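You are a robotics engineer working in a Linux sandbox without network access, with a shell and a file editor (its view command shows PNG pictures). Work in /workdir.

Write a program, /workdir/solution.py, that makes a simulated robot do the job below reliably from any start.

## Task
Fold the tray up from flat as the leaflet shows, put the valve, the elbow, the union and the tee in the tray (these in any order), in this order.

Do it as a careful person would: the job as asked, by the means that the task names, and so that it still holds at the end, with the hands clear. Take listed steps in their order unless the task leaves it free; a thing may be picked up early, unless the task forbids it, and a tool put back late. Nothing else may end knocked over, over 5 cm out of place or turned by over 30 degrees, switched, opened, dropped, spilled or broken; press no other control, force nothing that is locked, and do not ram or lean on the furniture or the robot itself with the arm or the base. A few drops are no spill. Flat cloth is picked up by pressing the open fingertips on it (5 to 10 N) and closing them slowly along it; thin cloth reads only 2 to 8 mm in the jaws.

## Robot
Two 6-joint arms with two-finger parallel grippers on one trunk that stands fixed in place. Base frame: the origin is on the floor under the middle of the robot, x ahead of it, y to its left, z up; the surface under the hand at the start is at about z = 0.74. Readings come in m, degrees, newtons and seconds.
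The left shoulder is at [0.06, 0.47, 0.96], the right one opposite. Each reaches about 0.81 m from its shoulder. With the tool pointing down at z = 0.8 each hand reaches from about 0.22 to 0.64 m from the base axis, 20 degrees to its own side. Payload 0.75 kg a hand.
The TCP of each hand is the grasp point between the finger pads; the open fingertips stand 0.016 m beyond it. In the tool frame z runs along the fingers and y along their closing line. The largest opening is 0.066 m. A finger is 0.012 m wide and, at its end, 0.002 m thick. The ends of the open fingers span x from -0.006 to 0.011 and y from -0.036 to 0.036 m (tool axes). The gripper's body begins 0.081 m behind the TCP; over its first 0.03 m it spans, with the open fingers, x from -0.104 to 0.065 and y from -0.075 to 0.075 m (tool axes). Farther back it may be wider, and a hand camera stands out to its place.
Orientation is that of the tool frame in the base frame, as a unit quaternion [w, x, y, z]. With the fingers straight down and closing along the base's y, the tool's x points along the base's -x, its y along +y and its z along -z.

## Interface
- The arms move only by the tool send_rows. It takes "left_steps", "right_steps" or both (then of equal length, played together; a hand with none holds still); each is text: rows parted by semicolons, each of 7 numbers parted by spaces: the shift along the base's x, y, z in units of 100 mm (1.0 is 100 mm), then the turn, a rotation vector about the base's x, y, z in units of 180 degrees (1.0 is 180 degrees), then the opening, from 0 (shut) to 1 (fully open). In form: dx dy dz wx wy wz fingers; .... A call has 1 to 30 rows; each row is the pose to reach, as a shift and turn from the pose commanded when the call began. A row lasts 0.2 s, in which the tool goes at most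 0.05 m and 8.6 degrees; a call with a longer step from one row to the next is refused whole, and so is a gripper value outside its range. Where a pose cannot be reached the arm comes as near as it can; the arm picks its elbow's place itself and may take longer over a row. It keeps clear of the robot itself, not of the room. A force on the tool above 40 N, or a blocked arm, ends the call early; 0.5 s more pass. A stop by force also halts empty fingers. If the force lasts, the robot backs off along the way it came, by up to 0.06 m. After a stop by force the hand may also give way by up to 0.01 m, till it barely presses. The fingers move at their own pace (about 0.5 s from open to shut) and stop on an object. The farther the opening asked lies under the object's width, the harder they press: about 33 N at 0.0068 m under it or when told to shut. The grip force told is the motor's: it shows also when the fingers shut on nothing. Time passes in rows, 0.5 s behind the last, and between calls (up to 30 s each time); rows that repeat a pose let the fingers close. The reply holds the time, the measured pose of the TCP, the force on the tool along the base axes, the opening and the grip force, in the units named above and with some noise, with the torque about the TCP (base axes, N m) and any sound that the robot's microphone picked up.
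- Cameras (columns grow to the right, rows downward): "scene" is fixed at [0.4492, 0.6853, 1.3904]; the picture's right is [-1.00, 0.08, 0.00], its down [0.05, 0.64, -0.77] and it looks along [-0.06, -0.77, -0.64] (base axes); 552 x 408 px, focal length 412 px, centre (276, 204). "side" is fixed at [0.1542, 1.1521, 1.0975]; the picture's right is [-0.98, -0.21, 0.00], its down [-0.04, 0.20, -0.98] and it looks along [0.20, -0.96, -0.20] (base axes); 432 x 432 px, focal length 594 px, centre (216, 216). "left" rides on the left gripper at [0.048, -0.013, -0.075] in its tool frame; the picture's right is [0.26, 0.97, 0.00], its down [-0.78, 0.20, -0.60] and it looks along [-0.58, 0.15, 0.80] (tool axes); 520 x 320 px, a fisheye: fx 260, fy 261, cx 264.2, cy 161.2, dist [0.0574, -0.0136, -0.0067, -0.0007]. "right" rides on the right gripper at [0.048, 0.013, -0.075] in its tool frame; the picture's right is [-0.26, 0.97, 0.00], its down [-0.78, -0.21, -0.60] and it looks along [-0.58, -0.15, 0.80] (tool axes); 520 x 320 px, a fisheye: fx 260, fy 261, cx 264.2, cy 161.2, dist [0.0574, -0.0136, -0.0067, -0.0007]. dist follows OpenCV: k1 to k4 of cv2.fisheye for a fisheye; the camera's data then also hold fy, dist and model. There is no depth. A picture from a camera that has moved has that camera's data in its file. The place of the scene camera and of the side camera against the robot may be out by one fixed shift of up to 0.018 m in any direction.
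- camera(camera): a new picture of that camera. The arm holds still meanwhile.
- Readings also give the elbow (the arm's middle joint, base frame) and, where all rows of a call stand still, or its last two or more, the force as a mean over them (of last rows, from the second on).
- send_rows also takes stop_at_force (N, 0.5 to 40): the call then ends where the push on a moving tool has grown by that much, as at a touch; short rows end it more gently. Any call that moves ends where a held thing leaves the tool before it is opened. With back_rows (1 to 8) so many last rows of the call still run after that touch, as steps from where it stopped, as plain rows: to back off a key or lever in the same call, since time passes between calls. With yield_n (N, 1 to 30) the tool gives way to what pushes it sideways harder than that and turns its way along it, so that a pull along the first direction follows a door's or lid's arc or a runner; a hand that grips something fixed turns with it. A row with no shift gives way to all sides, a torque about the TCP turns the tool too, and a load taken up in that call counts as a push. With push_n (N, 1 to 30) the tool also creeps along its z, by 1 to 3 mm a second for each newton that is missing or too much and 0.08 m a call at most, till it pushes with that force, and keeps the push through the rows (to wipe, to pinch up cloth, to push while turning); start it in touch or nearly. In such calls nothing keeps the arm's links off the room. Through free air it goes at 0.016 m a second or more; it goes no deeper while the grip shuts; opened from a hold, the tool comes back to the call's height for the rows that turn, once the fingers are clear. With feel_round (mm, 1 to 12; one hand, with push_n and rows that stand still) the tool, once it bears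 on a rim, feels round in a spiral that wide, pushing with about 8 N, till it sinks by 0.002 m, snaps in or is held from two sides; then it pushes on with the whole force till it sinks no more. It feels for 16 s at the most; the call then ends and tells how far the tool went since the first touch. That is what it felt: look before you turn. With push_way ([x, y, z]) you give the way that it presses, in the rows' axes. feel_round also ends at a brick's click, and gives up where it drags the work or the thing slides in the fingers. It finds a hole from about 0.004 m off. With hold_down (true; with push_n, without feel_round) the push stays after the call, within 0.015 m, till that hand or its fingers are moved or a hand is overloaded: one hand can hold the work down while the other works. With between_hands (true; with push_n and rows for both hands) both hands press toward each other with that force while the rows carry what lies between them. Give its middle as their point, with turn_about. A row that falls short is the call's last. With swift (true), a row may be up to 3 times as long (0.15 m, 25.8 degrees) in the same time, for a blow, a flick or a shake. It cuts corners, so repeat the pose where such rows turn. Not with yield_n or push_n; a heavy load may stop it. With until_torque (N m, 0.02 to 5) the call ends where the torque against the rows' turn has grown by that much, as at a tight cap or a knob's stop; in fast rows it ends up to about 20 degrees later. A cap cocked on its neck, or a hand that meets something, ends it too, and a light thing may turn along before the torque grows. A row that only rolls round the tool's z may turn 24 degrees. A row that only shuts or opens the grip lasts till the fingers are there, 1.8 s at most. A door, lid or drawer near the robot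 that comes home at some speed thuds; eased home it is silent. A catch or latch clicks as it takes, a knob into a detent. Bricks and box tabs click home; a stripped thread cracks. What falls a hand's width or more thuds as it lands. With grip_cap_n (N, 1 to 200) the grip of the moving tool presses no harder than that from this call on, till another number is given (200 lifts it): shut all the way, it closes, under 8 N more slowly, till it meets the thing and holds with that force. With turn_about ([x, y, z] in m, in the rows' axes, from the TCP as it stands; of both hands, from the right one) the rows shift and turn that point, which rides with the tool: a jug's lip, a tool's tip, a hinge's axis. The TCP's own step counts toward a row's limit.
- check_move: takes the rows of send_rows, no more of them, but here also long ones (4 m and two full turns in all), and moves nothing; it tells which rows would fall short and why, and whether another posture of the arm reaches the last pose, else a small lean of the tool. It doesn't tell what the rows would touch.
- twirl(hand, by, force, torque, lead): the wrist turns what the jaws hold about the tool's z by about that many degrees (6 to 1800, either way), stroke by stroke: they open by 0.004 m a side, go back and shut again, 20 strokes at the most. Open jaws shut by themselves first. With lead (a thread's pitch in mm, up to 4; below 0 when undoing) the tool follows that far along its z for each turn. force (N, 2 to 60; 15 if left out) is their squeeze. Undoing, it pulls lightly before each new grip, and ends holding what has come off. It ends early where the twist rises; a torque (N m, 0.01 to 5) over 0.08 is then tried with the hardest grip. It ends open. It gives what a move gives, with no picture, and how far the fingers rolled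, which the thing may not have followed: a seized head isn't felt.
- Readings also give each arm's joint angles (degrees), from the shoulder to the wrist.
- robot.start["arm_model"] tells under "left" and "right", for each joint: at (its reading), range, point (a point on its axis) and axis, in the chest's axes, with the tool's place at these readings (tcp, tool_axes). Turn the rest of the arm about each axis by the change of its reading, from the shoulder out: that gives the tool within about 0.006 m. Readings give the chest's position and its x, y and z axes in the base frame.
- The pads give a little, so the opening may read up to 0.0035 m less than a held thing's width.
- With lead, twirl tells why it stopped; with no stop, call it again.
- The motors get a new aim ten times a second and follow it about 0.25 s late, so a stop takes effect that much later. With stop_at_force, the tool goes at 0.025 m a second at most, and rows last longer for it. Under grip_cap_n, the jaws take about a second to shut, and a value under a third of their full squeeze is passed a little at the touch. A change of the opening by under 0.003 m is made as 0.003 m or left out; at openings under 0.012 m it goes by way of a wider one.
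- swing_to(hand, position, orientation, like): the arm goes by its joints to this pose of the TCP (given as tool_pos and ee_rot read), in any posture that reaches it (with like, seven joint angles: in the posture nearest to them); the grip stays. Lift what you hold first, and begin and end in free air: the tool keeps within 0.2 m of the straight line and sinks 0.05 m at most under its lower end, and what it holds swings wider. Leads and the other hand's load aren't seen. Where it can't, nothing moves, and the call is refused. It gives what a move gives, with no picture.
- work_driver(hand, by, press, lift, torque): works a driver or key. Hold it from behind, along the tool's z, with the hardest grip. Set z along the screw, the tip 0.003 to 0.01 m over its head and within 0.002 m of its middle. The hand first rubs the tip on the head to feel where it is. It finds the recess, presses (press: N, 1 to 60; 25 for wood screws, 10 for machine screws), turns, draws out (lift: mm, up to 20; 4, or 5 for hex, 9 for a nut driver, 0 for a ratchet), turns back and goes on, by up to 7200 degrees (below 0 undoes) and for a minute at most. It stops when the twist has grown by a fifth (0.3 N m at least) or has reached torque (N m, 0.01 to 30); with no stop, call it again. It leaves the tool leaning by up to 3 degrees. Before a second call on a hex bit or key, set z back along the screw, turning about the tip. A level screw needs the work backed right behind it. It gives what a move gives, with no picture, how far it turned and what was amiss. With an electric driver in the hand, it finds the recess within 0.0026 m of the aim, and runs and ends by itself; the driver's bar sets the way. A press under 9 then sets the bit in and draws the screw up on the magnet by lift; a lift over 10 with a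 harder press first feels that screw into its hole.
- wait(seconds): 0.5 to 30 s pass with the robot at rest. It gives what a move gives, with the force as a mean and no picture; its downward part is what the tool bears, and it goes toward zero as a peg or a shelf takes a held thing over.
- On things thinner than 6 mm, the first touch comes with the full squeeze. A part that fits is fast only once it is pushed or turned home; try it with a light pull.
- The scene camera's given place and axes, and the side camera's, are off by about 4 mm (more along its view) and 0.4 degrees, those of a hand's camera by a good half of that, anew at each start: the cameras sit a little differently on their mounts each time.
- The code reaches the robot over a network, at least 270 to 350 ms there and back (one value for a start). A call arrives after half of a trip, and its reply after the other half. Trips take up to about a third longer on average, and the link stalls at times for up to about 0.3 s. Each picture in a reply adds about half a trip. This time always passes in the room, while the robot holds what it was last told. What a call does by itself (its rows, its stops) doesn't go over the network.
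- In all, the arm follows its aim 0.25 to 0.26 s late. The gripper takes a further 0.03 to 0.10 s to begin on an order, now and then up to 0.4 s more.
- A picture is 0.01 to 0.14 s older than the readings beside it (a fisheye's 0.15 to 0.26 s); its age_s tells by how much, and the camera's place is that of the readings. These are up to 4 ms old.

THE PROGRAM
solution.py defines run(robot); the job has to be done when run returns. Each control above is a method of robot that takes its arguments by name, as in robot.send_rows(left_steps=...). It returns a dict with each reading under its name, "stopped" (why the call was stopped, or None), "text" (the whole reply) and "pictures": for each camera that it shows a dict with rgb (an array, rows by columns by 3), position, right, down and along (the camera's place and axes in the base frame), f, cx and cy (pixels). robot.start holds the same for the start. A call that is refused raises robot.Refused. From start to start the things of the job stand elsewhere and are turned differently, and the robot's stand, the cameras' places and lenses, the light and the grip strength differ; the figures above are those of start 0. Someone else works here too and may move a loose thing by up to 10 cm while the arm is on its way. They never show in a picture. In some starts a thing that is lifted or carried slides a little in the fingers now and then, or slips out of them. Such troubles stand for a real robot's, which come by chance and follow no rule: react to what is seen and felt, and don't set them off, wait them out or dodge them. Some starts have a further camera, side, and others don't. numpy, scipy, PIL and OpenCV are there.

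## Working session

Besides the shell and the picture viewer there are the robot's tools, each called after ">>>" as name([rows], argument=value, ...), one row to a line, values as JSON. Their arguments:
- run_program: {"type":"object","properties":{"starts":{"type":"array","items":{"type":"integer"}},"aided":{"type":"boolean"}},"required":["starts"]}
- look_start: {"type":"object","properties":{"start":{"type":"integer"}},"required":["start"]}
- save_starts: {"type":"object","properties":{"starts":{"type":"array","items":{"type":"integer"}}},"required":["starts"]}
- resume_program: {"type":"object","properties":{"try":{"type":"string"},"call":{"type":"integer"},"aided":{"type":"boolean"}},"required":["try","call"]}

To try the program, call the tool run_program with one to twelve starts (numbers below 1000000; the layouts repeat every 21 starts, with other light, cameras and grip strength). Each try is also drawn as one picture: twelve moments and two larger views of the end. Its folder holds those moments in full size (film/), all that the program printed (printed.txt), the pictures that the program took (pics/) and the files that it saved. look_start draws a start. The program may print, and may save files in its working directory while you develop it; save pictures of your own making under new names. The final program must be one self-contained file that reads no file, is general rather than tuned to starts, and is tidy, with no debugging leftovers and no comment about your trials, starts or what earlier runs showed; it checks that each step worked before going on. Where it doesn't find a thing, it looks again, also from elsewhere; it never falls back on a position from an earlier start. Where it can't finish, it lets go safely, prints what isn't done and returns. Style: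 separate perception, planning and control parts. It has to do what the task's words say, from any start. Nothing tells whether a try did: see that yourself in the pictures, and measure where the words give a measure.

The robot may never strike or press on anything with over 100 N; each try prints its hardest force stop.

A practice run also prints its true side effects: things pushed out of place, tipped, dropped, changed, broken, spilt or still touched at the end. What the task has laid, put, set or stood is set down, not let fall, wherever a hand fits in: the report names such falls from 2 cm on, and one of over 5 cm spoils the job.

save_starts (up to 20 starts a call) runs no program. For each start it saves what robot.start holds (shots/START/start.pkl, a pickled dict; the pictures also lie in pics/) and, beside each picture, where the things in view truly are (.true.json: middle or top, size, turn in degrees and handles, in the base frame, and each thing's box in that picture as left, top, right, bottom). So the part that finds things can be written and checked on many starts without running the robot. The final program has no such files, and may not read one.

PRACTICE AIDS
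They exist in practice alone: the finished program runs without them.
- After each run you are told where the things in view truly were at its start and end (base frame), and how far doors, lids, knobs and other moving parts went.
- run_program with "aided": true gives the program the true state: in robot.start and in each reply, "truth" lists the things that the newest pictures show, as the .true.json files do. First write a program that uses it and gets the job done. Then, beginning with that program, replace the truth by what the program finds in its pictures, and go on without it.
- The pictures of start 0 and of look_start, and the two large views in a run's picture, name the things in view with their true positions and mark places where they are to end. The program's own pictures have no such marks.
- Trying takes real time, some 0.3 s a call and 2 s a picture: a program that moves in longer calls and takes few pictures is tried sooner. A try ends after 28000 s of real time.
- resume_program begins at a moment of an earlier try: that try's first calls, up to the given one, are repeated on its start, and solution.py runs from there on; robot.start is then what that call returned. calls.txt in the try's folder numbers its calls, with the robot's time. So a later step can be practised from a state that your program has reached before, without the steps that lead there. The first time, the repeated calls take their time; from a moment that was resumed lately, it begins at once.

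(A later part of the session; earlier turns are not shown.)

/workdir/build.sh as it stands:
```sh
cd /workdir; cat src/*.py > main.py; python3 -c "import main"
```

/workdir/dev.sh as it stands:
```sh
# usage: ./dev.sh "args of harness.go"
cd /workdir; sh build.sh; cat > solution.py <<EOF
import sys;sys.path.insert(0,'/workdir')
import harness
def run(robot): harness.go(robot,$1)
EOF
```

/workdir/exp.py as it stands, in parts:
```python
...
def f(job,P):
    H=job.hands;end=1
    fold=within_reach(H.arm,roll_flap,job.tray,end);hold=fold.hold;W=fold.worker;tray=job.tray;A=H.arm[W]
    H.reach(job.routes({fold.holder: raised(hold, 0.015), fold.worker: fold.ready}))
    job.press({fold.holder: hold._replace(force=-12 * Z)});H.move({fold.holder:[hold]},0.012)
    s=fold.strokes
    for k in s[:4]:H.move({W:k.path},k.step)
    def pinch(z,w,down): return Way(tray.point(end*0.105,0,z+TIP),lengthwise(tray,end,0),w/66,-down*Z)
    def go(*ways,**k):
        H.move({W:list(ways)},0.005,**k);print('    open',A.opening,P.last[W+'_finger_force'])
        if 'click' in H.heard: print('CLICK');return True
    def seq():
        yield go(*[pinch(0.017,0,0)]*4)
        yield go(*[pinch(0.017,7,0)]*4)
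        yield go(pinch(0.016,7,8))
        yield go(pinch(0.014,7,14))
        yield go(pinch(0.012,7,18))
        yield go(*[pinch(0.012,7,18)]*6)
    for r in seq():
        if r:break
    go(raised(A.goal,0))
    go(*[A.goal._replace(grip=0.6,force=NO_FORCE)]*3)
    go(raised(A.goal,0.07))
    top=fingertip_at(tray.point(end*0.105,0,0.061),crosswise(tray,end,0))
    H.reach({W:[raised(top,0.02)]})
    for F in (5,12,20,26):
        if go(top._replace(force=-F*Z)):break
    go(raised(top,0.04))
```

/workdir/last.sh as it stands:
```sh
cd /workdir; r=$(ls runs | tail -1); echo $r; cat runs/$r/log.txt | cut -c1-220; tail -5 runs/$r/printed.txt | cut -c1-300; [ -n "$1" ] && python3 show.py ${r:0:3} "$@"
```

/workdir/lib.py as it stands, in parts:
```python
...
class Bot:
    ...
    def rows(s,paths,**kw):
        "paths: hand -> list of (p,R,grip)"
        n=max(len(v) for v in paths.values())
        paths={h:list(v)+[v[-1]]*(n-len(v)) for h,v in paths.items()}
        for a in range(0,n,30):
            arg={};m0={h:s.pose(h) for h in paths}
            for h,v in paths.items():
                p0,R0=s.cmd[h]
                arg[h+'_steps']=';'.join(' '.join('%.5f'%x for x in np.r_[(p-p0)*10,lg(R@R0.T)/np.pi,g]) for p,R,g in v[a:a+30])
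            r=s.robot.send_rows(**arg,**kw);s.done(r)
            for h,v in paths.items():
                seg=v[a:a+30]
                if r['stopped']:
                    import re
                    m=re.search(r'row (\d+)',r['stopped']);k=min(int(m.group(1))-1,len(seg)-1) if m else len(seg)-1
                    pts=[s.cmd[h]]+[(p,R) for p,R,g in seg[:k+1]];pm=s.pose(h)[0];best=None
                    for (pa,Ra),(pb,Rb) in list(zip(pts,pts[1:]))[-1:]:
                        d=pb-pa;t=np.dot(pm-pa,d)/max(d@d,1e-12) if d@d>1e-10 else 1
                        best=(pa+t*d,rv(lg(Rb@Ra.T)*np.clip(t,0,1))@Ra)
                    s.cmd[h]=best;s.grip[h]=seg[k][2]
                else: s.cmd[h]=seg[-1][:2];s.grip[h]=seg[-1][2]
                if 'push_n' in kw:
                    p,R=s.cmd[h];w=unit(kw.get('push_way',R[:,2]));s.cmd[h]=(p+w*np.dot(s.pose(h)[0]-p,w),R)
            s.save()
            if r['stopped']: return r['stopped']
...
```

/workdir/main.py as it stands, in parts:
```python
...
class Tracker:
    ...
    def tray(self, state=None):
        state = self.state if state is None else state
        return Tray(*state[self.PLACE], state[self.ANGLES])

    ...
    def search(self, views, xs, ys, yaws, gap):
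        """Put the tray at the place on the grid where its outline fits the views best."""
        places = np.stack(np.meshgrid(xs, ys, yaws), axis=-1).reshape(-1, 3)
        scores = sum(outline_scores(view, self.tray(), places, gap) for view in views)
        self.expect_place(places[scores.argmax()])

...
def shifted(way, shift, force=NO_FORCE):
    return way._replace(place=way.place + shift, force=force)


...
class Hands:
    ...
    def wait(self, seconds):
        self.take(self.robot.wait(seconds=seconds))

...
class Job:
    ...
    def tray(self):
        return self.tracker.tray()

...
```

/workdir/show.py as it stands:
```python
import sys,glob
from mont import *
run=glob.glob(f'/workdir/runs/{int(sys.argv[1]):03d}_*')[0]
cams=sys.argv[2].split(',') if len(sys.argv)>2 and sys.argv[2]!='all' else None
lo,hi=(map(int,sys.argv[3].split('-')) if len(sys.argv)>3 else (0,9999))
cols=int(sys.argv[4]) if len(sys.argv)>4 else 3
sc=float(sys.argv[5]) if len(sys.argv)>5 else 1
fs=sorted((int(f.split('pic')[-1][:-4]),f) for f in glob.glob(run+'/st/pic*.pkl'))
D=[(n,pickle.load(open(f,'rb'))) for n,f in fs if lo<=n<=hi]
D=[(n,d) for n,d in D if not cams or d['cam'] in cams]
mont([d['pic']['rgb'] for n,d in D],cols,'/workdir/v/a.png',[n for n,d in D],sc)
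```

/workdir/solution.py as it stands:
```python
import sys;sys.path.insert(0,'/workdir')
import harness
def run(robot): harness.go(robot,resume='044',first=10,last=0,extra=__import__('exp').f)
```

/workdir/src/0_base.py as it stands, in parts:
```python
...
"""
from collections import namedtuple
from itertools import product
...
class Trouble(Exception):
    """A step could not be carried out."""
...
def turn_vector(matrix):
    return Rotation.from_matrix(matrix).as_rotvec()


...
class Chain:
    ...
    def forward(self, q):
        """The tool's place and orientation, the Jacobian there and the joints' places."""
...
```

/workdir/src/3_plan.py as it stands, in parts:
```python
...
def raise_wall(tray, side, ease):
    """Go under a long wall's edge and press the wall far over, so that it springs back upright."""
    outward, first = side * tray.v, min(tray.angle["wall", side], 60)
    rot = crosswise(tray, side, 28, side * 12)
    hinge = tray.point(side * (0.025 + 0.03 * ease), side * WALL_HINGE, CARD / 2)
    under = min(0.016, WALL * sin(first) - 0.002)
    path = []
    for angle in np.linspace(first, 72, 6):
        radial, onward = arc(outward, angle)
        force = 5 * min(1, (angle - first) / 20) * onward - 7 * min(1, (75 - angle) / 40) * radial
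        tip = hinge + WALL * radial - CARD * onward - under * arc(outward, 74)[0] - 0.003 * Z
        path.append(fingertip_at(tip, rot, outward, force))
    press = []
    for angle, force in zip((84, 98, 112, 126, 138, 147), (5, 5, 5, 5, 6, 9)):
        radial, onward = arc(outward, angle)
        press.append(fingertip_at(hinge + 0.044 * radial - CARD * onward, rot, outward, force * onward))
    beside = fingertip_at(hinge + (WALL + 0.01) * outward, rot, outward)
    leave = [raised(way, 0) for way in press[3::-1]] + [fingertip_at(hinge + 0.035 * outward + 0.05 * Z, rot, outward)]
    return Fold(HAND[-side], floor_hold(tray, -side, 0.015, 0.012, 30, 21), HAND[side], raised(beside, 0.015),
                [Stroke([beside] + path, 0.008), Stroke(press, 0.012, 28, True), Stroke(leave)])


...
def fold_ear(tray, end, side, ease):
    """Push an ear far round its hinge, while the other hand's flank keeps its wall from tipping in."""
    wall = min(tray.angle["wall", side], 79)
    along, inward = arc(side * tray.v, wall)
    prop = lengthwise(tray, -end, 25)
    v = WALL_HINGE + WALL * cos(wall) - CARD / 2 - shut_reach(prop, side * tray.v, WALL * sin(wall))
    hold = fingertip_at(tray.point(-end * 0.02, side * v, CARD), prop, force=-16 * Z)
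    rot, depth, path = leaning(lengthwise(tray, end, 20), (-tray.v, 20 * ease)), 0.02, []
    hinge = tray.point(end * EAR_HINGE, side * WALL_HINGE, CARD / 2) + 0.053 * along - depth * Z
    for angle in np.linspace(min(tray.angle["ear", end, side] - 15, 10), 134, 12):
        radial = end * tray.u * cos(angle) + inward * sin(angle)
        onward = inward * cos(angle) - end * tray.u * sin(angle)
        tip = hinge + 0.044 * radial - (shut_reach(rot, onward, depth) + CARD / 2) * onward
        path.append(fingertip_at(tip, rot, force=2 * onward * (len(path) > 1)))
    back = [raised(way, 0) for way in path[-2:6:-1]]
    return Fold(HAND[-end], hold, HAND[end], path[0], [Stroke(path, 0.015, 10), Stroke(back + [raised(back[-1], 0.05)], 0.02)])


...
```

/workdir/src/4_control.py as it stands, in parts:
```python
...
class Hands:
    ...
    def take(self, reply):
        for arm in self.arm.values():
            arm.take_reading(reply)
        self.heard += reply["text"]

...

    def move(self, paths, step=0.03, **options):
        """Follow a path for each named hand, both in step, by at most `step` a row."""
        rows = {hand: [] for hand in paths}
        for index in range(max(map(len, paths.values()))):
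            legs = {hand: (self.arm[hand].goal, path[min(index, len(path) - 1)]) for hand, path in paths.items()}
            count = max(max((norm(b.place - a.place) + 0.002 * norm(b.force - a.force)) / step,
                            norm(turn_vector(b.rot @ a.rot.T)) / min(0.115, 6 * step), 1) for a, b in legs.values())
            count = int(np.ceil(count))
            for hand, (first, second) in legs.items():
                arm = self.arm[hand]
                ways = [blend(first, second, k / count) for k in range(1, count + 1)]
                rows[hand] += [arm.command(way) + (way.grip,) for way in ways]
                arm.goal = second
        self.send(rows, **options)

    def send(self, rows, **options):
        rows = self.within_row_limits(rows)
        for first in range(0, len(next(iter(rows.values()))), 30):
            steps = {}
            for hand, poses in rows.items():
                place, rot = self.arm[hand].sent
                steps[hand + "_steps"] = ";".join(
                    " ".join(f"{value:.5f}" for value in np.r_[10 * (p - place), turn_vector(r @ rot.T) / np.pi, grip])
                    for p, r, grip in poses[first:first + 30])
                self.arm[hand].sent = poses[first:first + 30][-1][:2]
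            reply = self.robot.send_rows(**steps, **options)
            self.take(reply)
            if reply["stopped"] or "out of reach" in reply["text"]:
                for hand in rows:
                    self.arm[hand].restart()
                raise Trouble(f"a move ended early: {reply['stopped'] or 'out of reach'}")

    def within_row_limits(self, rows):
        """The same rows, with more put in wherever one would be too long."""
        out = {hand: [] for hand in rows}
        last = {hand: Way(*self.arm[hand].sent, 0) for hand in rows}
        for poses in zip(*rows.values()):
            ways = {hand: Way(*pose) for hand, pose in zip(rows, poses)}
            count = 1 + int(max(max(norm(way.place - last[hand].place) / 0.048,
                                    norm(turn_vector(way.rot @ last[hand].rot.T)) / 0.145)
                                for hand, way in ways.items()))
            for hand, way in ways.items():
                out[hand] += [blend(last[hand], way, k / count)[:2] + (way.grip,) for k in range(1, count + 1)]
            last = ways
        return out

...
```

```bash
cd /workdir; ./last.sh | cut -c1-150 | tail -n +9
```

```text
[159] l e=[0 1 1]/0.4 d2 F=[ 4 -1  3] (417 5 13.9) W 84 84 E 90 90 83 86 L 89 76 86 R 0 0? -0?
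[160] l e=[1 1 3]/0.6 d2 (418 5 13.9) W 84 84 E 90 90 82 86 L 90 69 111 R 0 0? -0?
    open 0.0082 27.2
[161] l e=[1 1 3]/0.6 d2 (418 5 13.9) W 84 84 E 90 90 82 86 L 90 69 111 R 0 0? -0?
    open 0.0088 9.0
[162] l e=[2 1 0]/0.5 d2 F=[ 0  0 13] (418 5 13.9) W 84 84 E 90 90 82 86 L 90 69 111 R 0 0? -0?
    open 0.0091 9.6
[163] l e=[ 2  1 -4]/0.4 d2 F=[-5  2 12] (418 5 13.9) W 84 84 E 90 90 82 86 L 90 70 110 R 0 0? -0?
    open 0.0093 10.4
[164] l e=[ 2  0 -8]/0.3 d2 F=[-7  2 16] (418 5 13.9) W 84 84 E 90 90 82 86 L 90 71 109 R 0 0? -0?
    open 0.0091 9.3
[165] l e=[ 1  0 -8]/0.4 d2 F=[-7  3 15] (418 5 13.9) W 84 84 E 90 90 82 86 L 90 71 109 R 0 0? -0?
    open 0.0091 8.8
[166] l e=[ 2  0 -6]/0.9 d2 (417 5 13.9) W 84 84 E 90 90 82 86 L 90 70 110 R 0 0? -0?
    open 0.0088 8.9
[167] l e=[-2  2  1]/0.6 d2 (417 5 13.9) W 84 84 E 89 89 82 86 L 88 61 99 R 0 0? -0?
    open 0.0398 0.3
[168] l e=[0 2 1]/0.6 d2 (417 5 13.9) W 84 84 E 83 87 82 86 L 52 40 65 R 0 0? -0?
    open 0.0398 0.2
[169] l e=[-2  4  4]/0.7 d2 (417 5 13.9) W 84 84 E 83 87 82 86 L 52 40 65 R 0 0? -0?
[170] l e=[ 2 -1 -4]/0.4 d2 (417 5 13.9) W 84 84 E 83 87 82 86 L 52 40 65 R 0 0? -0?
[171] l e=[1 1 1]/0.8 d2 (417 5 13.9) W 84 84 E 83 87 82 86 L 52 40 65 R 0 0? -0?
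[172] l e=[1 0 2]/0.5 d2 F=[-1 -2 11] (417 5 13.9) W 85 84 E 88 89 82 86 L 51 44 75 R 0 0? -0?
    open 0.0 25.4
[173] l e=[1 0 1]/0.5 d2 F=[ 0  1 19] (417 5 13.9) W 86 86 E 89 90 82 86 L 51 44 76 R 0 0? -0?
    open 0.0 25.6
[174] l e=[1 0 0]/0.4 d2 F=[-1 -1 30] (417 5 13.9) W 86 86 E 89 90 82 86 L 51 44 76 R 0 0? -0?
    open 0.0 25.4
[175] l e=[1 0 0]/0.4 d2 F=[-1  0 36] (417 5 13.9) W 86 86 E 88 89 82 86 L 51 44 76 R 0 0? -0?
    open 0.0 26.0
[176] l e=[ 1  1 -1]/1.0 d2 (417 5 13.9) W 87 87 E 84 84 82 86 L 47 40 65 R 0 0? -0?
    open 0.0 25.6
```

```bash
cd /workdir
python3 - <<'EOF'
s=open('exp.py').read()
s=s.replace("for k in s[:4]","for k in s[:3]")
a=s.index("    def seq");b=s.index("    for r in seq")
s=s[:a]+'''    def seq():
        yield go(shifted(pinch(0.036,26,3),-0.005*tray.u,-3*Z))
        yield go(pinch(0.036,17,3))
        yield go(pinch(0.035,17,7))
        H.wait(15)
        yield go(pinch(0.035,17,7))
        yield go(pinch(0.034,24,0),shifted(pinch(0.024,28,0),-0.004*tray.u),shifted(pinch(0.017,28,0),-0.005*tray.u))
        yield go(pinch(0.017,12,0),pinch(0.017,0,0))
        yield go(*[pinch(0.017,7,0)]*4)
        yield go(pinch(0.016,7,8))
        yield go(*[pinch(0.013,0,0)]*3,pinch(0.012,0,16))
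        H.wait(5)
        yield go(pinch(0.012,0,16))
'''+s[b:]
s=s.replace("    top=fingertip_at","    if P.tray().angle['outer',end]<80:return\n    top=fingertip_at")
open('exp.py','w').write(s)
EOF
sh dev.sh "resume='044',first=10,last=0,extra=__import__('exp').f"
```

```text
(no output)
```

>>> resume_program(try="044_start0", call=152, aided=true)

```text
start 0: the program ran to its end; ended at 465 s after 9 calls; force stops 0; side effects: van tray is still touched; van tray right side is still touched; van tray right inner is still touched; picture: runs/048_start0/film.png
truly, at the start (base frame, m): tray middle [0.347, -0.01, 0.741], turned 78.0 degrees; valve middle [0.398, 0.339, 0.763], turned 95.0 degrees; tray inside top [0.344, -0.009, 0.743], turned 78.0 degrees; elbow middle [0.296, -0.331, 0.752], turned -92.0 degrees; union middle [0.54, 0.269, 0.761], turned 174.0 degrees; tee middle [0.375, -0.342, 0.752], turned 66.0 degrees; tray right outer wall middle [0.375, 0.125, 0.741], turned to 0.0 degrees (shut 90.0, open 0.0); tray right wall top middle [0.382, 0.156, 0.741], turned to 0.0 degrees (shut 90.0, open 0.0); tray right back ear middle [0.278, 0.144, 0.741], turned to 0.0 degrees (shut 90.0, open 0.0); tray right inner wall middle [0.388, 0.188, 0.741], turned to 0.0 degrees (shut 90.0, open 0.0); tray back wall middle [0.249, 0.01, 0.741], turned to -0.0 degrees (shut 90.0, open 0.0); tray right front ear middle [0.472, 0.104, 0.741], turned to 0.0 degrees (shut 90.0, open 0.0); tray front wall middle [0.446, -0.03, 0.741], turned to 0.0 degrees (shut 90.0, open 0.0); tray left outer wall middle [0.32, -0.145, 0.741], turned to 0.0 degrees (shut 90.0, open 0.0); tray left wall top middle [0.313, -0.176, 0.741], turned to 0.0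 degrees (shut 90.0, open 0.0); tray left inner wall middle [0.307, -0.208, 0.741], turned to 0.0 degrees (shut 90.0, open 0.0)
truly, at the end (base frame, m): tray middle [0.417, 0.006, 0.741], turned 104.0 degrees; valve middle [0.398, 0.339, 0.763], turned 95.0 degrees; tray inside top [0.413, 0.005, 0.743], turned 104.0 degrees; elbow middle [0.296, -0.331, 0.752], turned -92.0 degrees; union middle [0.54, 0.269, 0.761], turned 174.0 degrees; tee middle [0.375, -0.342, 0.752], turned 66.0 degrees; tray right inner wall middle [0.394, 0.099, 0.774], turned to 89.8 degrees (shut 90.0, open 0.0); tray right wall top middle [0.391, 0.109, 0.8], turned to 76.6 degrees (shut 90.0, open 0.0); tray right outer wall middle [0.391, 0.112, 0.771], turned to 88.8 degrees (shut 90.0, open 0.0); tray right back ear middle [0.35, 0.098, 0.772], turned to 89.5 degrees (shut 90.0, open 0.0); tray right front ear middle [0.433, 0.119, 0.772], turned to 89.5 degrees (shut 90.0, open 0.0); tray left back ear middle [0.402, -0.108, 0.772], turned to 86.2 degrees (shut 90.0, open 0.0); tray left front ear middle [0.485, -0.089, 0.772], turned to 82.6 degrees (shut 90.0, open 0.0); tray back wall middle [0.345, -0.012, 0.771], turned to 84.0 degrees (shut 90.0, open 0.0); tray front wall middle [0.489, 0.025, 0.771], turned to 84.0 degrees (shut 90.0, open 0.0); tray left outer wall middle [0.45, -0.127, 0.742], turned to 0.2 degrees (shut 90.0, open 0.0)
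truly, parts that move: tray right outer wall turns from 90 (shut) to 0 (open) degrees: 0 at the start, 0 to 92.5 on the way, 88.8 at the end; tray right wall top turns from 90 (shut) to 0 (open) degrees: 0 at the start, 0 to 76.8 on the way, 76.6 at the end; tray right back ear turns from 90 (shut) to 0 (open) degrees: 0 at the start, 0 to 105.3 on the way, 89.5 at the end; tray right inner wall turns from 90 (shut) to 0 (open) degrees: 0 at the start, 0 to 90.3 on the way, 89.8 at the end; tray back wall turns from 90 (shut) to 0 (open) degrees: -0 at the start, -0 to 84 on the way, 84 at the end; tray right front ear turns from 90 (shut) to 0 (open) degrees: 0 at the start, 0 to 106.7 on the way, 89.5 at the end; tray front wall turns from 90 (shut) to 0 (open) degrees: 0 at the start, 0 to 84 on the way, 84 at the end; tray left outer wall turns from 90 (shut) to 0 (open) degrees: 0 at the start, 0 to 0.3 on the way, 0.2 at the end
```

```bash
cd /workdir; ./last.sh | cut -c1-150 | tail -n +8
```

```text
[158] l e=[0 1 0]/0.2 d2 F=[ 3 -1  4] (417 5 13.9) W 82 82 E 94 94 83 86 L 91 67 56 R 0 0? -0?
[159] l e=[ 1  1 -1]/0.4 d2 F=[3 0 2] (417 5 13.9) W 84 84 E 90 90 83 86 L 89 75 77 R 0 0? -0?
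    open 0.0243 1.6
[160] l e=[-1  1 -1]/0.6 d2 F=[-5  2  0] (417 5 13.9) W 84 84 E 89 89 83 86 L 89 77 86 R 0 0? -0?
    open 0.0178 3.1
   !! 161 stopped in row 2 (left hand): the held thing left the tool; the commanded pose is now the measured one
[161] l e=[0 0 0]/0.0 d2 (417 6 13.9) W 84 84 E 90 90 83 86 L 89 77 90 R 0 0? -0?
Traceback (most recent call last):
  File "/workdir/harness.py", line 80, in go
    if extra: extra(job,P)
              ~~~~~^^^^^^^
  File "/workdir/exp.py", line 26, in f
    for r in seq():
             ~~~^^
  File "/workdir/exp.py", line 16, in seq
    yield go(pinch(0.035,17,7))
          ~~^^^^^^^^^^^^^^^^^^^
  File "/workdir/exp.py", line 11, in go
    H.move({W:list(ways)},0.005,**k);print('    open',A.opening,P.last[W+'_finger_force'])
    ~~~~~~^^^^^^^^^^^^^^^^^^^^^^^^^^
  File "/workdir/harness.py", line 52, in move2
    try: move(self,paths,*a,**kw)
         ~~~~^^^^^^^^^^^^^^^^^^^^
  File "/workdir/main.py", line 924, in move
    self.send(rows, **options)
    ~~~~~~~~~^^^^^^^^^^^^^^^^^
  File "/workdir/main.py", line 941, in send
    raise Trouble(f"a move ended early: {reply['stopped'] or 'out of reach'}")
main.Trouble: a move ended early: stopped in row 2 (left hand): the held thing left the tool; the commanded pose is now the measured one
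```

```bash
cd /workdir
python3 - <<'EOF'
s=open('src/4_control.py').read()
a=s.index("    def send(");b=s.index("    def within_row_limits")
s=s[:a]+'''    def send(self, rows):
        """Send rows of absolute poses. Only a grip that goes slack is no reason to give up."""
        while any(rows.values()):
            rows, steps, done = self.within_row_limits(rows), {}, 30
            for hand, poses in rows.items():
                place, rot = self.arm[hand].sent
                steps[hand + "_steps"] = ";".join(
                    " ".join(f"{value:.5f}" for value in np.r_[10 * (p - place), turn_vector(r @ rot.T) / np.pi, grip])
                    for p, r, grip in poses[:30])
                self.arm[hand].sent = poses[:30][-1][:2]
            reply = self.robot.send_rows(**steps)
            self.take(reply)
            slack = re.search(r"row (\\d+).*held thing left", reply["stopped"] or "")
            if slack:
                done = max(1, int(slack.group(1)) - 1)
                for hand in rows:
                    self.arm[hand].sent = self.arm[hand].chain.forward(self.arm[hand].read)[:2]
            elif reply["stopped"] or "out of reach" in reply["text"]:
                raise Trouble(f"a move ended early ({reply['stopped'] or 'out of reach'})")
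            rows = {hand: poses[done:] for hand, poses in rows.items()}

'''+s[b:]
s=s.replace("def move(self, paths, step=0.03, **options):","def move(self, paths, step=0.03):").replace("self.send(rows, **options)","self.send(rows)")
open('src/4_control.py','w').write(s)
s=open('src/0_base.py').read()
s=s.replace("from collections import","import re\nfrom collections import",1)
open('src/0_base.py','w').write(s)
s=open('src/3_plan.py').read()
s=s.replace("zip((84, 98, 112, 126, 138, 147), (5, 5, 5, 5, 6, 9))","zip((84, 98, 112, 126, 141, 156), (5, 5, 5, 5, 6, 10))")
s=s.replace('min(tray.angle["wall", side], 79)','min(tray.angle["wall", side], 81)')
open('src/3_plan.py','w').write(s)
EOF
sh dev.sh "resume='042',first=4,last=9,extra=__import__('exp').f"
```

```text
(no output)
```

>>> resume_program(try="042_start0", call=47, aided=true)

```text
start 0: the program ran to its end; ended at 533 s after 140 calls; force stops 0; side effects: none; picture: runs/049_start0/film.png
truly, at the start (base frame, m): tray middle [0.347, -0.01, 0.741], turned 78.0 degrees; valve middle [0.398, 0.339, 0.763], turned 95.0 degrees; tray inside top [0.344, -0.009, 0.743], turned 78.0 degrees; elbow middle [0.296, -0.331, 0.752], turned -92.0 degrees; union middle [0.54, 0.269, 0.761], turned 174.0 degrees; tee middle [0.375, -0.342, 0.752], turned 66.0 degrees; tray right outer wall middle [0.375, 0.125, 0.741], turned to 0.0 degrees (shut 90.0, open 0.0); tray right wall top middle [0.382, 0.156, 0.741], turned to 0.0 degrees (shut 90.0, open 0.0); tray right back ear middle [0.278, 0.144, 0.741], turned to 0.0 degrees (shut 90.0, open 0.0); tray right inner wall middle [0.388, 0.188, 0.741], turned to 0.0 degrees (shut 90.0, open 0.0); tray back wall middle [0.249, 0.01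, 0.741], turned to -0.0 degrees (shut 90.0, open 0.0); tray right front ear middle [0.472, 0.104, 0.741], turned to 0.0 degrees (shut 90.0, open 0.0); tray front wall middle [0.446, -0.03, 0.741], turned to 0.0 degrees (shut 90.0, open 0.0); tray left outer wall middle [0.32, -0.145, 0.741], turned to 0.0 degrees (shut 90.0, open 0.0); tray left wall top middle [0.313, -0.176, 0.741], turned to 0.0 degrees (shut 90.0, open 0.0); tray left inner wall middle [0.307, -0.208, 0.741], turned to 0.0 degrees (shut 90.0, open 0.0)
truly, at the end (base frame, m): tray middle [0.43, -0.014, 0.741], turned 101.0 degrees; valve middle [0.398, 0.339, 0.763], turned 95.0 degrees; tray inside top [0.426, -0.015, 0.743], turned 101.0 degrees; elbow middle [0.296, -0.331, 0.752], turned -92.0 degrees; union middle [0.54, 0.269, 0.761], turned 174.0 degrees; tee middle [0.375, -0.342, 0.752], turned 66.0 degrees; tray right wall top middle [0.409, 0.09, 0.801], turned to 71.8 degrees (shut 90.0, open 0.0); tray back wall middle [0.358, -0.028, 0.771], turned to 86.1 degrees (shut 90.0, open 0.0); tray left back ear middle [0.41, -0.125, 0.771], turned to 88.6 degrees (shut 90.0, open 0.0); tray front wall middle [0.502, 0.0, 0.771], turned to 86.3 degrees (shut 90.0, open 0.0); tray left front ear middle [0.491, -0.111, 0.771], turned to 85.9 degrees (shut 90.0, open 0.0); tray right inner wall middle [0.411, 0.084, 0.773], turned to 102.1 degrees (shut 90.0, open 0.0); tray right outer wall middle [0.409, 0.093, 0.771], turned to 89.4 degrees (shut 90.0, open 0.0); tray right back ear middle [0.369, 0.081, 0.771], turned to 89.6 degrees (shut 90.0, open 0.0); tray right front ear middle [0.45, 0.097, 0.771], turned to 89.6 degrees (shut 90.0, open 0.0); tray left outer wall middle [0.456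, -0.149, 0.742], turned to 0.5 degrees (shut 90.0, open 0.0)
truly, parts that move: tray right outer wall turns from 90 (shut) to 0 (open) degrees: 0 at the start, 0 to 90.5 on the way, 89.4 at the end; tray right wall top turns from 90 (shut) to 0 (open) degrees: 0 at the start, 0 to 98.3 on the way, 71.8 at the end; tray right back ear turns from 90 (shut) to 0 (open) degrees: 0 at the start, -72.8 to 152.1 on the way, 89.6 at the end; tray right inner wall turns from 90 (shut) to 0 (open) degrees: 0 at the start, -5.4 to 102.1 on the way, 102.1 at the end; tray back wall turns from 90 (shut) to 0 (open) degrees: -0 at the start, -0 to 159.3 on the way, 86.1 at the end; tray right front ear turns from 90 (shut) to 0 (open) degrees: 0 at the start, -69.1 to 144.2 on the way, 89.6 at the end; tray front wall turns from 90 (shut) to 0 (open) degrees: 0 at the start, 0 to 157.8 on the way, 86.3 at the end; tray left outer wall turns from 90 (shut) to 0 (open) degrees: 0 at the start, 0 to 0.9 on the way, 0.5 at the end
```

```bash
cd /workdir; ./last.sh | cut -c1-150 | awk '/== step 10/{p=1} p||/true|==|!!|lost|Error|Trouble|W 1[345]|W [0-9]+ 1[345]/'
```

```text
== step 4 at call 47 t=110.6
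[53] l e=[ 4 11  4]/1.3 d5 F=[ 3  6 18] (410 4 13.3) W 142 20 E -13 0 -13 0 L 0 0 -0? R 0 0 -0?
[54] l e=[4 9 1]/1.0 d5 F=[ 0  9 17] (410 4 13.3) W 146 20 E -26 0 -26 0 L 0 0 -0? R 0 0 -0?
[56] l e=[ 4  5 -5]/0.7 d5 F=[-3 10  5] (410 4 13.3) W 158 20 E -69 0 -69 0 L 0 0 -0? R 0 0 -0?
[58] l e=[ 5  4 -5]/0.7 d5 F=[1 7 4] (410 4 13.3) W 157 20 E -68 0 -68 0 L 0 0 -0? R 0 0 -0?
[60] l e=[ 4  4 -4]/0.6 d5 F=[1 5 4] (410 4 13.3) W 156 20 E -65 0 -65 0 L 0 0 -0? R 0 0 -0?
[62] l e=[ 4  4 -3]/0.6 d5 F=[1 5 4] (410 4 13.3) W 155 20 E -62 0 -62 0 L 0 0 -0? R 0 0 -0?
      true (410 4 13.0) W 93? 20? E -37 0 -37 0 L 0 0 -0 R 0 0 -0
== step 5 at call 68 t=174.9
[74] r e=[-1 -7  2]/2.0 d4 F=[-12 -19  25] (410 4 13.3) W 93 146 E -37 -22 -37 -22 L 0 0 -0? R 0 0 -0?
[75] r e=[-1 -4 -3]/1.7 d4 F=[-3 -8 18] (410 4 13.3) W 93 154 E -37 -54 -37 -54 L 0 0 -0? R 0 0 -0?
[77] r e=[-1 -3 -5]/1.3 d4 F=[-4 -7  8] (410 4 13.3) W 93 159 E -37 -72 -37 -72 L 0 0 -0? R 0 0 -0?
[79] r e=[ 0 -3 -4]/1.3 d4 F=[-3 -6  7] (410 4 13.3) W 93 158 E -37 -70 -37 -70 L 0 0 -0? R 0 0 -0?
[81] r e=[ 0 -3 -4]/1.0 d4 F=[-2 -5  3] (410 4 13.3) W 93 157 E -37 -68 -37 -68 L 0 0 -0? R 0 0 -0?
[83] r e=[ 0 -3 -2]/1.0 d4 F=[-3 -4  4] (411 4 13.3) W 93 156 E -37 -64 -37 -64 L 0 0 -0? R 0 0 -0?
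      true (411 4 13.0) W 93? 93? E -37 -39 -37 -39 L 0 0 -0 R 0 0 -0
== step 6 at call 89 t=240.2
      true (413 5 14.0) W 88? 93? E 86 -39 -37 -39 L 0 0 -0 R 0 0 -0
      true (418 0 11.0) W 88? 83? E 86 91 -37 -39 L 0 0 -0 R 0 0 -0
== step 7 at call 109 t=308.4
      true (419 -1 11.0) W 86? 83? E 86 91 86 -39 L 0 0 -0 R 0 0 -0
      true (419 -2 11.0) W 86? 84? E 86 90 86 89 L 0 0 -0 R 0 0 -0
== step 8 at call 129 t=376.6
      true (419 -5 11.0) W 86? 84? E 86 90 86 89 L 0 19 4 R 0 0 -0
== step 9 at call 143 t=411.1
      true (419 -4 11.0) W 86? 84? E 86 90 86 89 L 50 16 -0 R 0 0 -0
== step 10 at call 155 t=447.1
[156] r e=[0 1 0]/0.2 d4 l e=[-1  1  3]/0.3 d2 (419 -4 11.5) W 86 84 E 86 90 86 89 L 50? 16 -0 R 0 0 -0?
[157] r e=[0 1 0]/0.3 d4 F=[ 0  1 19] (419 -4 11.5) W 86 84 E 86 90 86 89 L 50? 16 -0 R 0 0 -0?
[158] r e=[0 1 0]/0.3 d4 F=[ 2  4 27] (419 -4 11.5) W 86 84 E 86 90 86 89 L 50? 16 -0 R 0 0 -0?
[159] l e=[-2  2  3]/0.3 d2 F=[ 2 -1 -1] (419 -4 11.5) W 86 84 E 87 90 86 89 L 71 22 2 R 0 0? -0?
[160] l e=[0 2 1]/0.2 d2 F=[ 4 -1  3] (419 -5 11.5) W 86 84 E 90 90 86 89 L 90 68 11 R 0 0? -0?
[161] l e=[0 2 2]/0.7 d2 F=[ 4 -1  4] (419 -5 11.5) W 86 86 E 89 90 86 89 L 88 98 19 R 0 0? -0?
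   !! 162 stopped in row 6 (left hand): the held thing left the tool; the commanded pose is now the measured one
[163] l e=[0 2 3]/0.8 d2 F=[ 3 -2 -1] (420 -4 11.5) W 86 86 E 90 90 86 89 L 89 98 46 R 0 0? -0?
    open 0.0259 3.1
   !! 164 stopped in row 2 (left hand): the held thing left the tool; the commanded pose is now the measured one
[165] l e=[-3  2  6]/0.8 d2 F=[-2  0 -2] (420 -5 11.5 t1) W 86 86 E 90 90 86 89 L 89 97 64 R 1 0? -0?
    open 0.0166 5.8
[166] l e=[-1  3  4]/0.8 d2 F=[ 0 -1  4] (421 -4 11.5) W 86 86 E 90 90 86 89 L 89 98 63 R 1 0? -0?
    open 0.0166 5.6
[168] l e=[-1  3  4]/0.6 d2 F=[ 0 -1  6] (421 -4 11.5) W 86 86 E 90 90 86 89 L 89 98 63 R 1 0? -0?
    open 0.0166 5.7
[169] l e=[-6  9 18]/2.2 d2 F=[ 5 -1  4] (427 -8 11.0) W 86 86 E 90 90 86 89 L 89 94 50 R 1 0? -0?
    open 0.0282 1.3
[170] l e=[-7  7 17]/2.2 d2 F=[-2  0  0] (426 -10 11.5) W 86 86 E 90 90 86 89 L 89 87 78 R 0 0? -0?
    open 0.0157 32.9
[171] l e=[-7  7 17]/2.2 d2 F=[-2  1  0] (426 -10 11.5) W 86 86 E 90 90 86 89 L 89 86 79 R 0 0? -0?
    open 0.0155 33.2
[172] l e=[-7  7 18]/2.3 d2 F=[ 1  0 18] (426 -10 11.5) W 86 86 E 90 90 86 89 L 89 86 80 R 0 0? -0?
    open 0.0154 33.0
[173] l e=[-10  10  22]/3.4 d2 F=[-5  2 27] (429 -13 11.5) W 86 86 E 90 90 86 89 L 89 77 93 R 0 0? -0?
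    open 0.013 33.1
[175] l e=[-10  10  22]/3.4 d2 F=[-4  2 27] (429 -13 11.5) W 86 86 E 90 90 86 89 L 89 76 94 R 0 0? -0?
    open 0.0128 33.3
[176] l e=[-10  10  24]/3.2 d2 F=[ 3 -1  2] (430 -14 11.0) W 86 86 E 90 90 86 89 L 89 73 100 R 0 0? -0?
    open 0.0115 30.9
[177] l e=[-10  11  24]/3.3 d2 F=[1 0 0] (430 -14 11.0) W 86 86 E 90 90 86 89 L 89 72 102 R 0 0? -0?
    open 0.039 0.0
[178] l e=[-5  7 14]/1.8 d2 F=[ 0  0 -1] (430 -14 11.0) W 86 86 E 90 90 86 89 L 89 72 102 R 0 0? -0?
    open 0.039 0.0
[179] l e=[-7  7 22]/1.4 d2 F=[ 1 -1  0] (430 -14 11.0) W 86 86 E 90 90 86 89 L 89 72 102 R 0 0? -0?
[180] l e=[-2  3  2]/0.5 d2 (430 -14 11.0) W 86 86 E 90 90 86 89 L 89 72 102 R 0 0? -0?
[181] l e=[-3  1  2]/0.1 d2 (430 -14 11.0) W 86 86 E 90 90 86 89 L 89 72 102 R 0 0? -0?
[182] l e=[-3  0  3]/0.4 d2 (430 -14 11.0) W 86 86 E 90 90 86 89 L 89 72 102 R 0 0? -0?
[183] l e=[ 2 -2 -2]/1.3 d2 F=[ 1 -1  0] (430 -14 11.0) W 86 86 E 90 90 86 89 L 89 72 102 R 0 0? -0?
    open 0.0 23.8
[184] l e=[  5  -5 -11]/2.3 d2 F=[1 0 0] (430 -14 11.0) W 86 86 E 90 90 86 89 L 89 72 102 R 0 0? -0?
    open 0.0 24.1
[185] l e=[ 12  -9 -23]/3.8 d2 F=[0 0 0] (430 -14 11.0) W 86 86 E 90 90 86 89 L 89 72 102 R 0 0? -0?
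    open 0.0 24.6
[186] l e=[ 16 -11 -30]/5.2 d2 F=[0 0 1] (430 -14 11.0) W 86 86 E 90 90 86 89 L 89 72 102 R 0 0? -0?
    open 0.0 23.9
[187] l e=[-4  1  7]/0.6 d2 F=[-1  0 -2] (430 -14 11.0) W 86 86 E 90 90 86 89 L 89 72 102 R 0 0? -0?
    open 0.0 23.6
```

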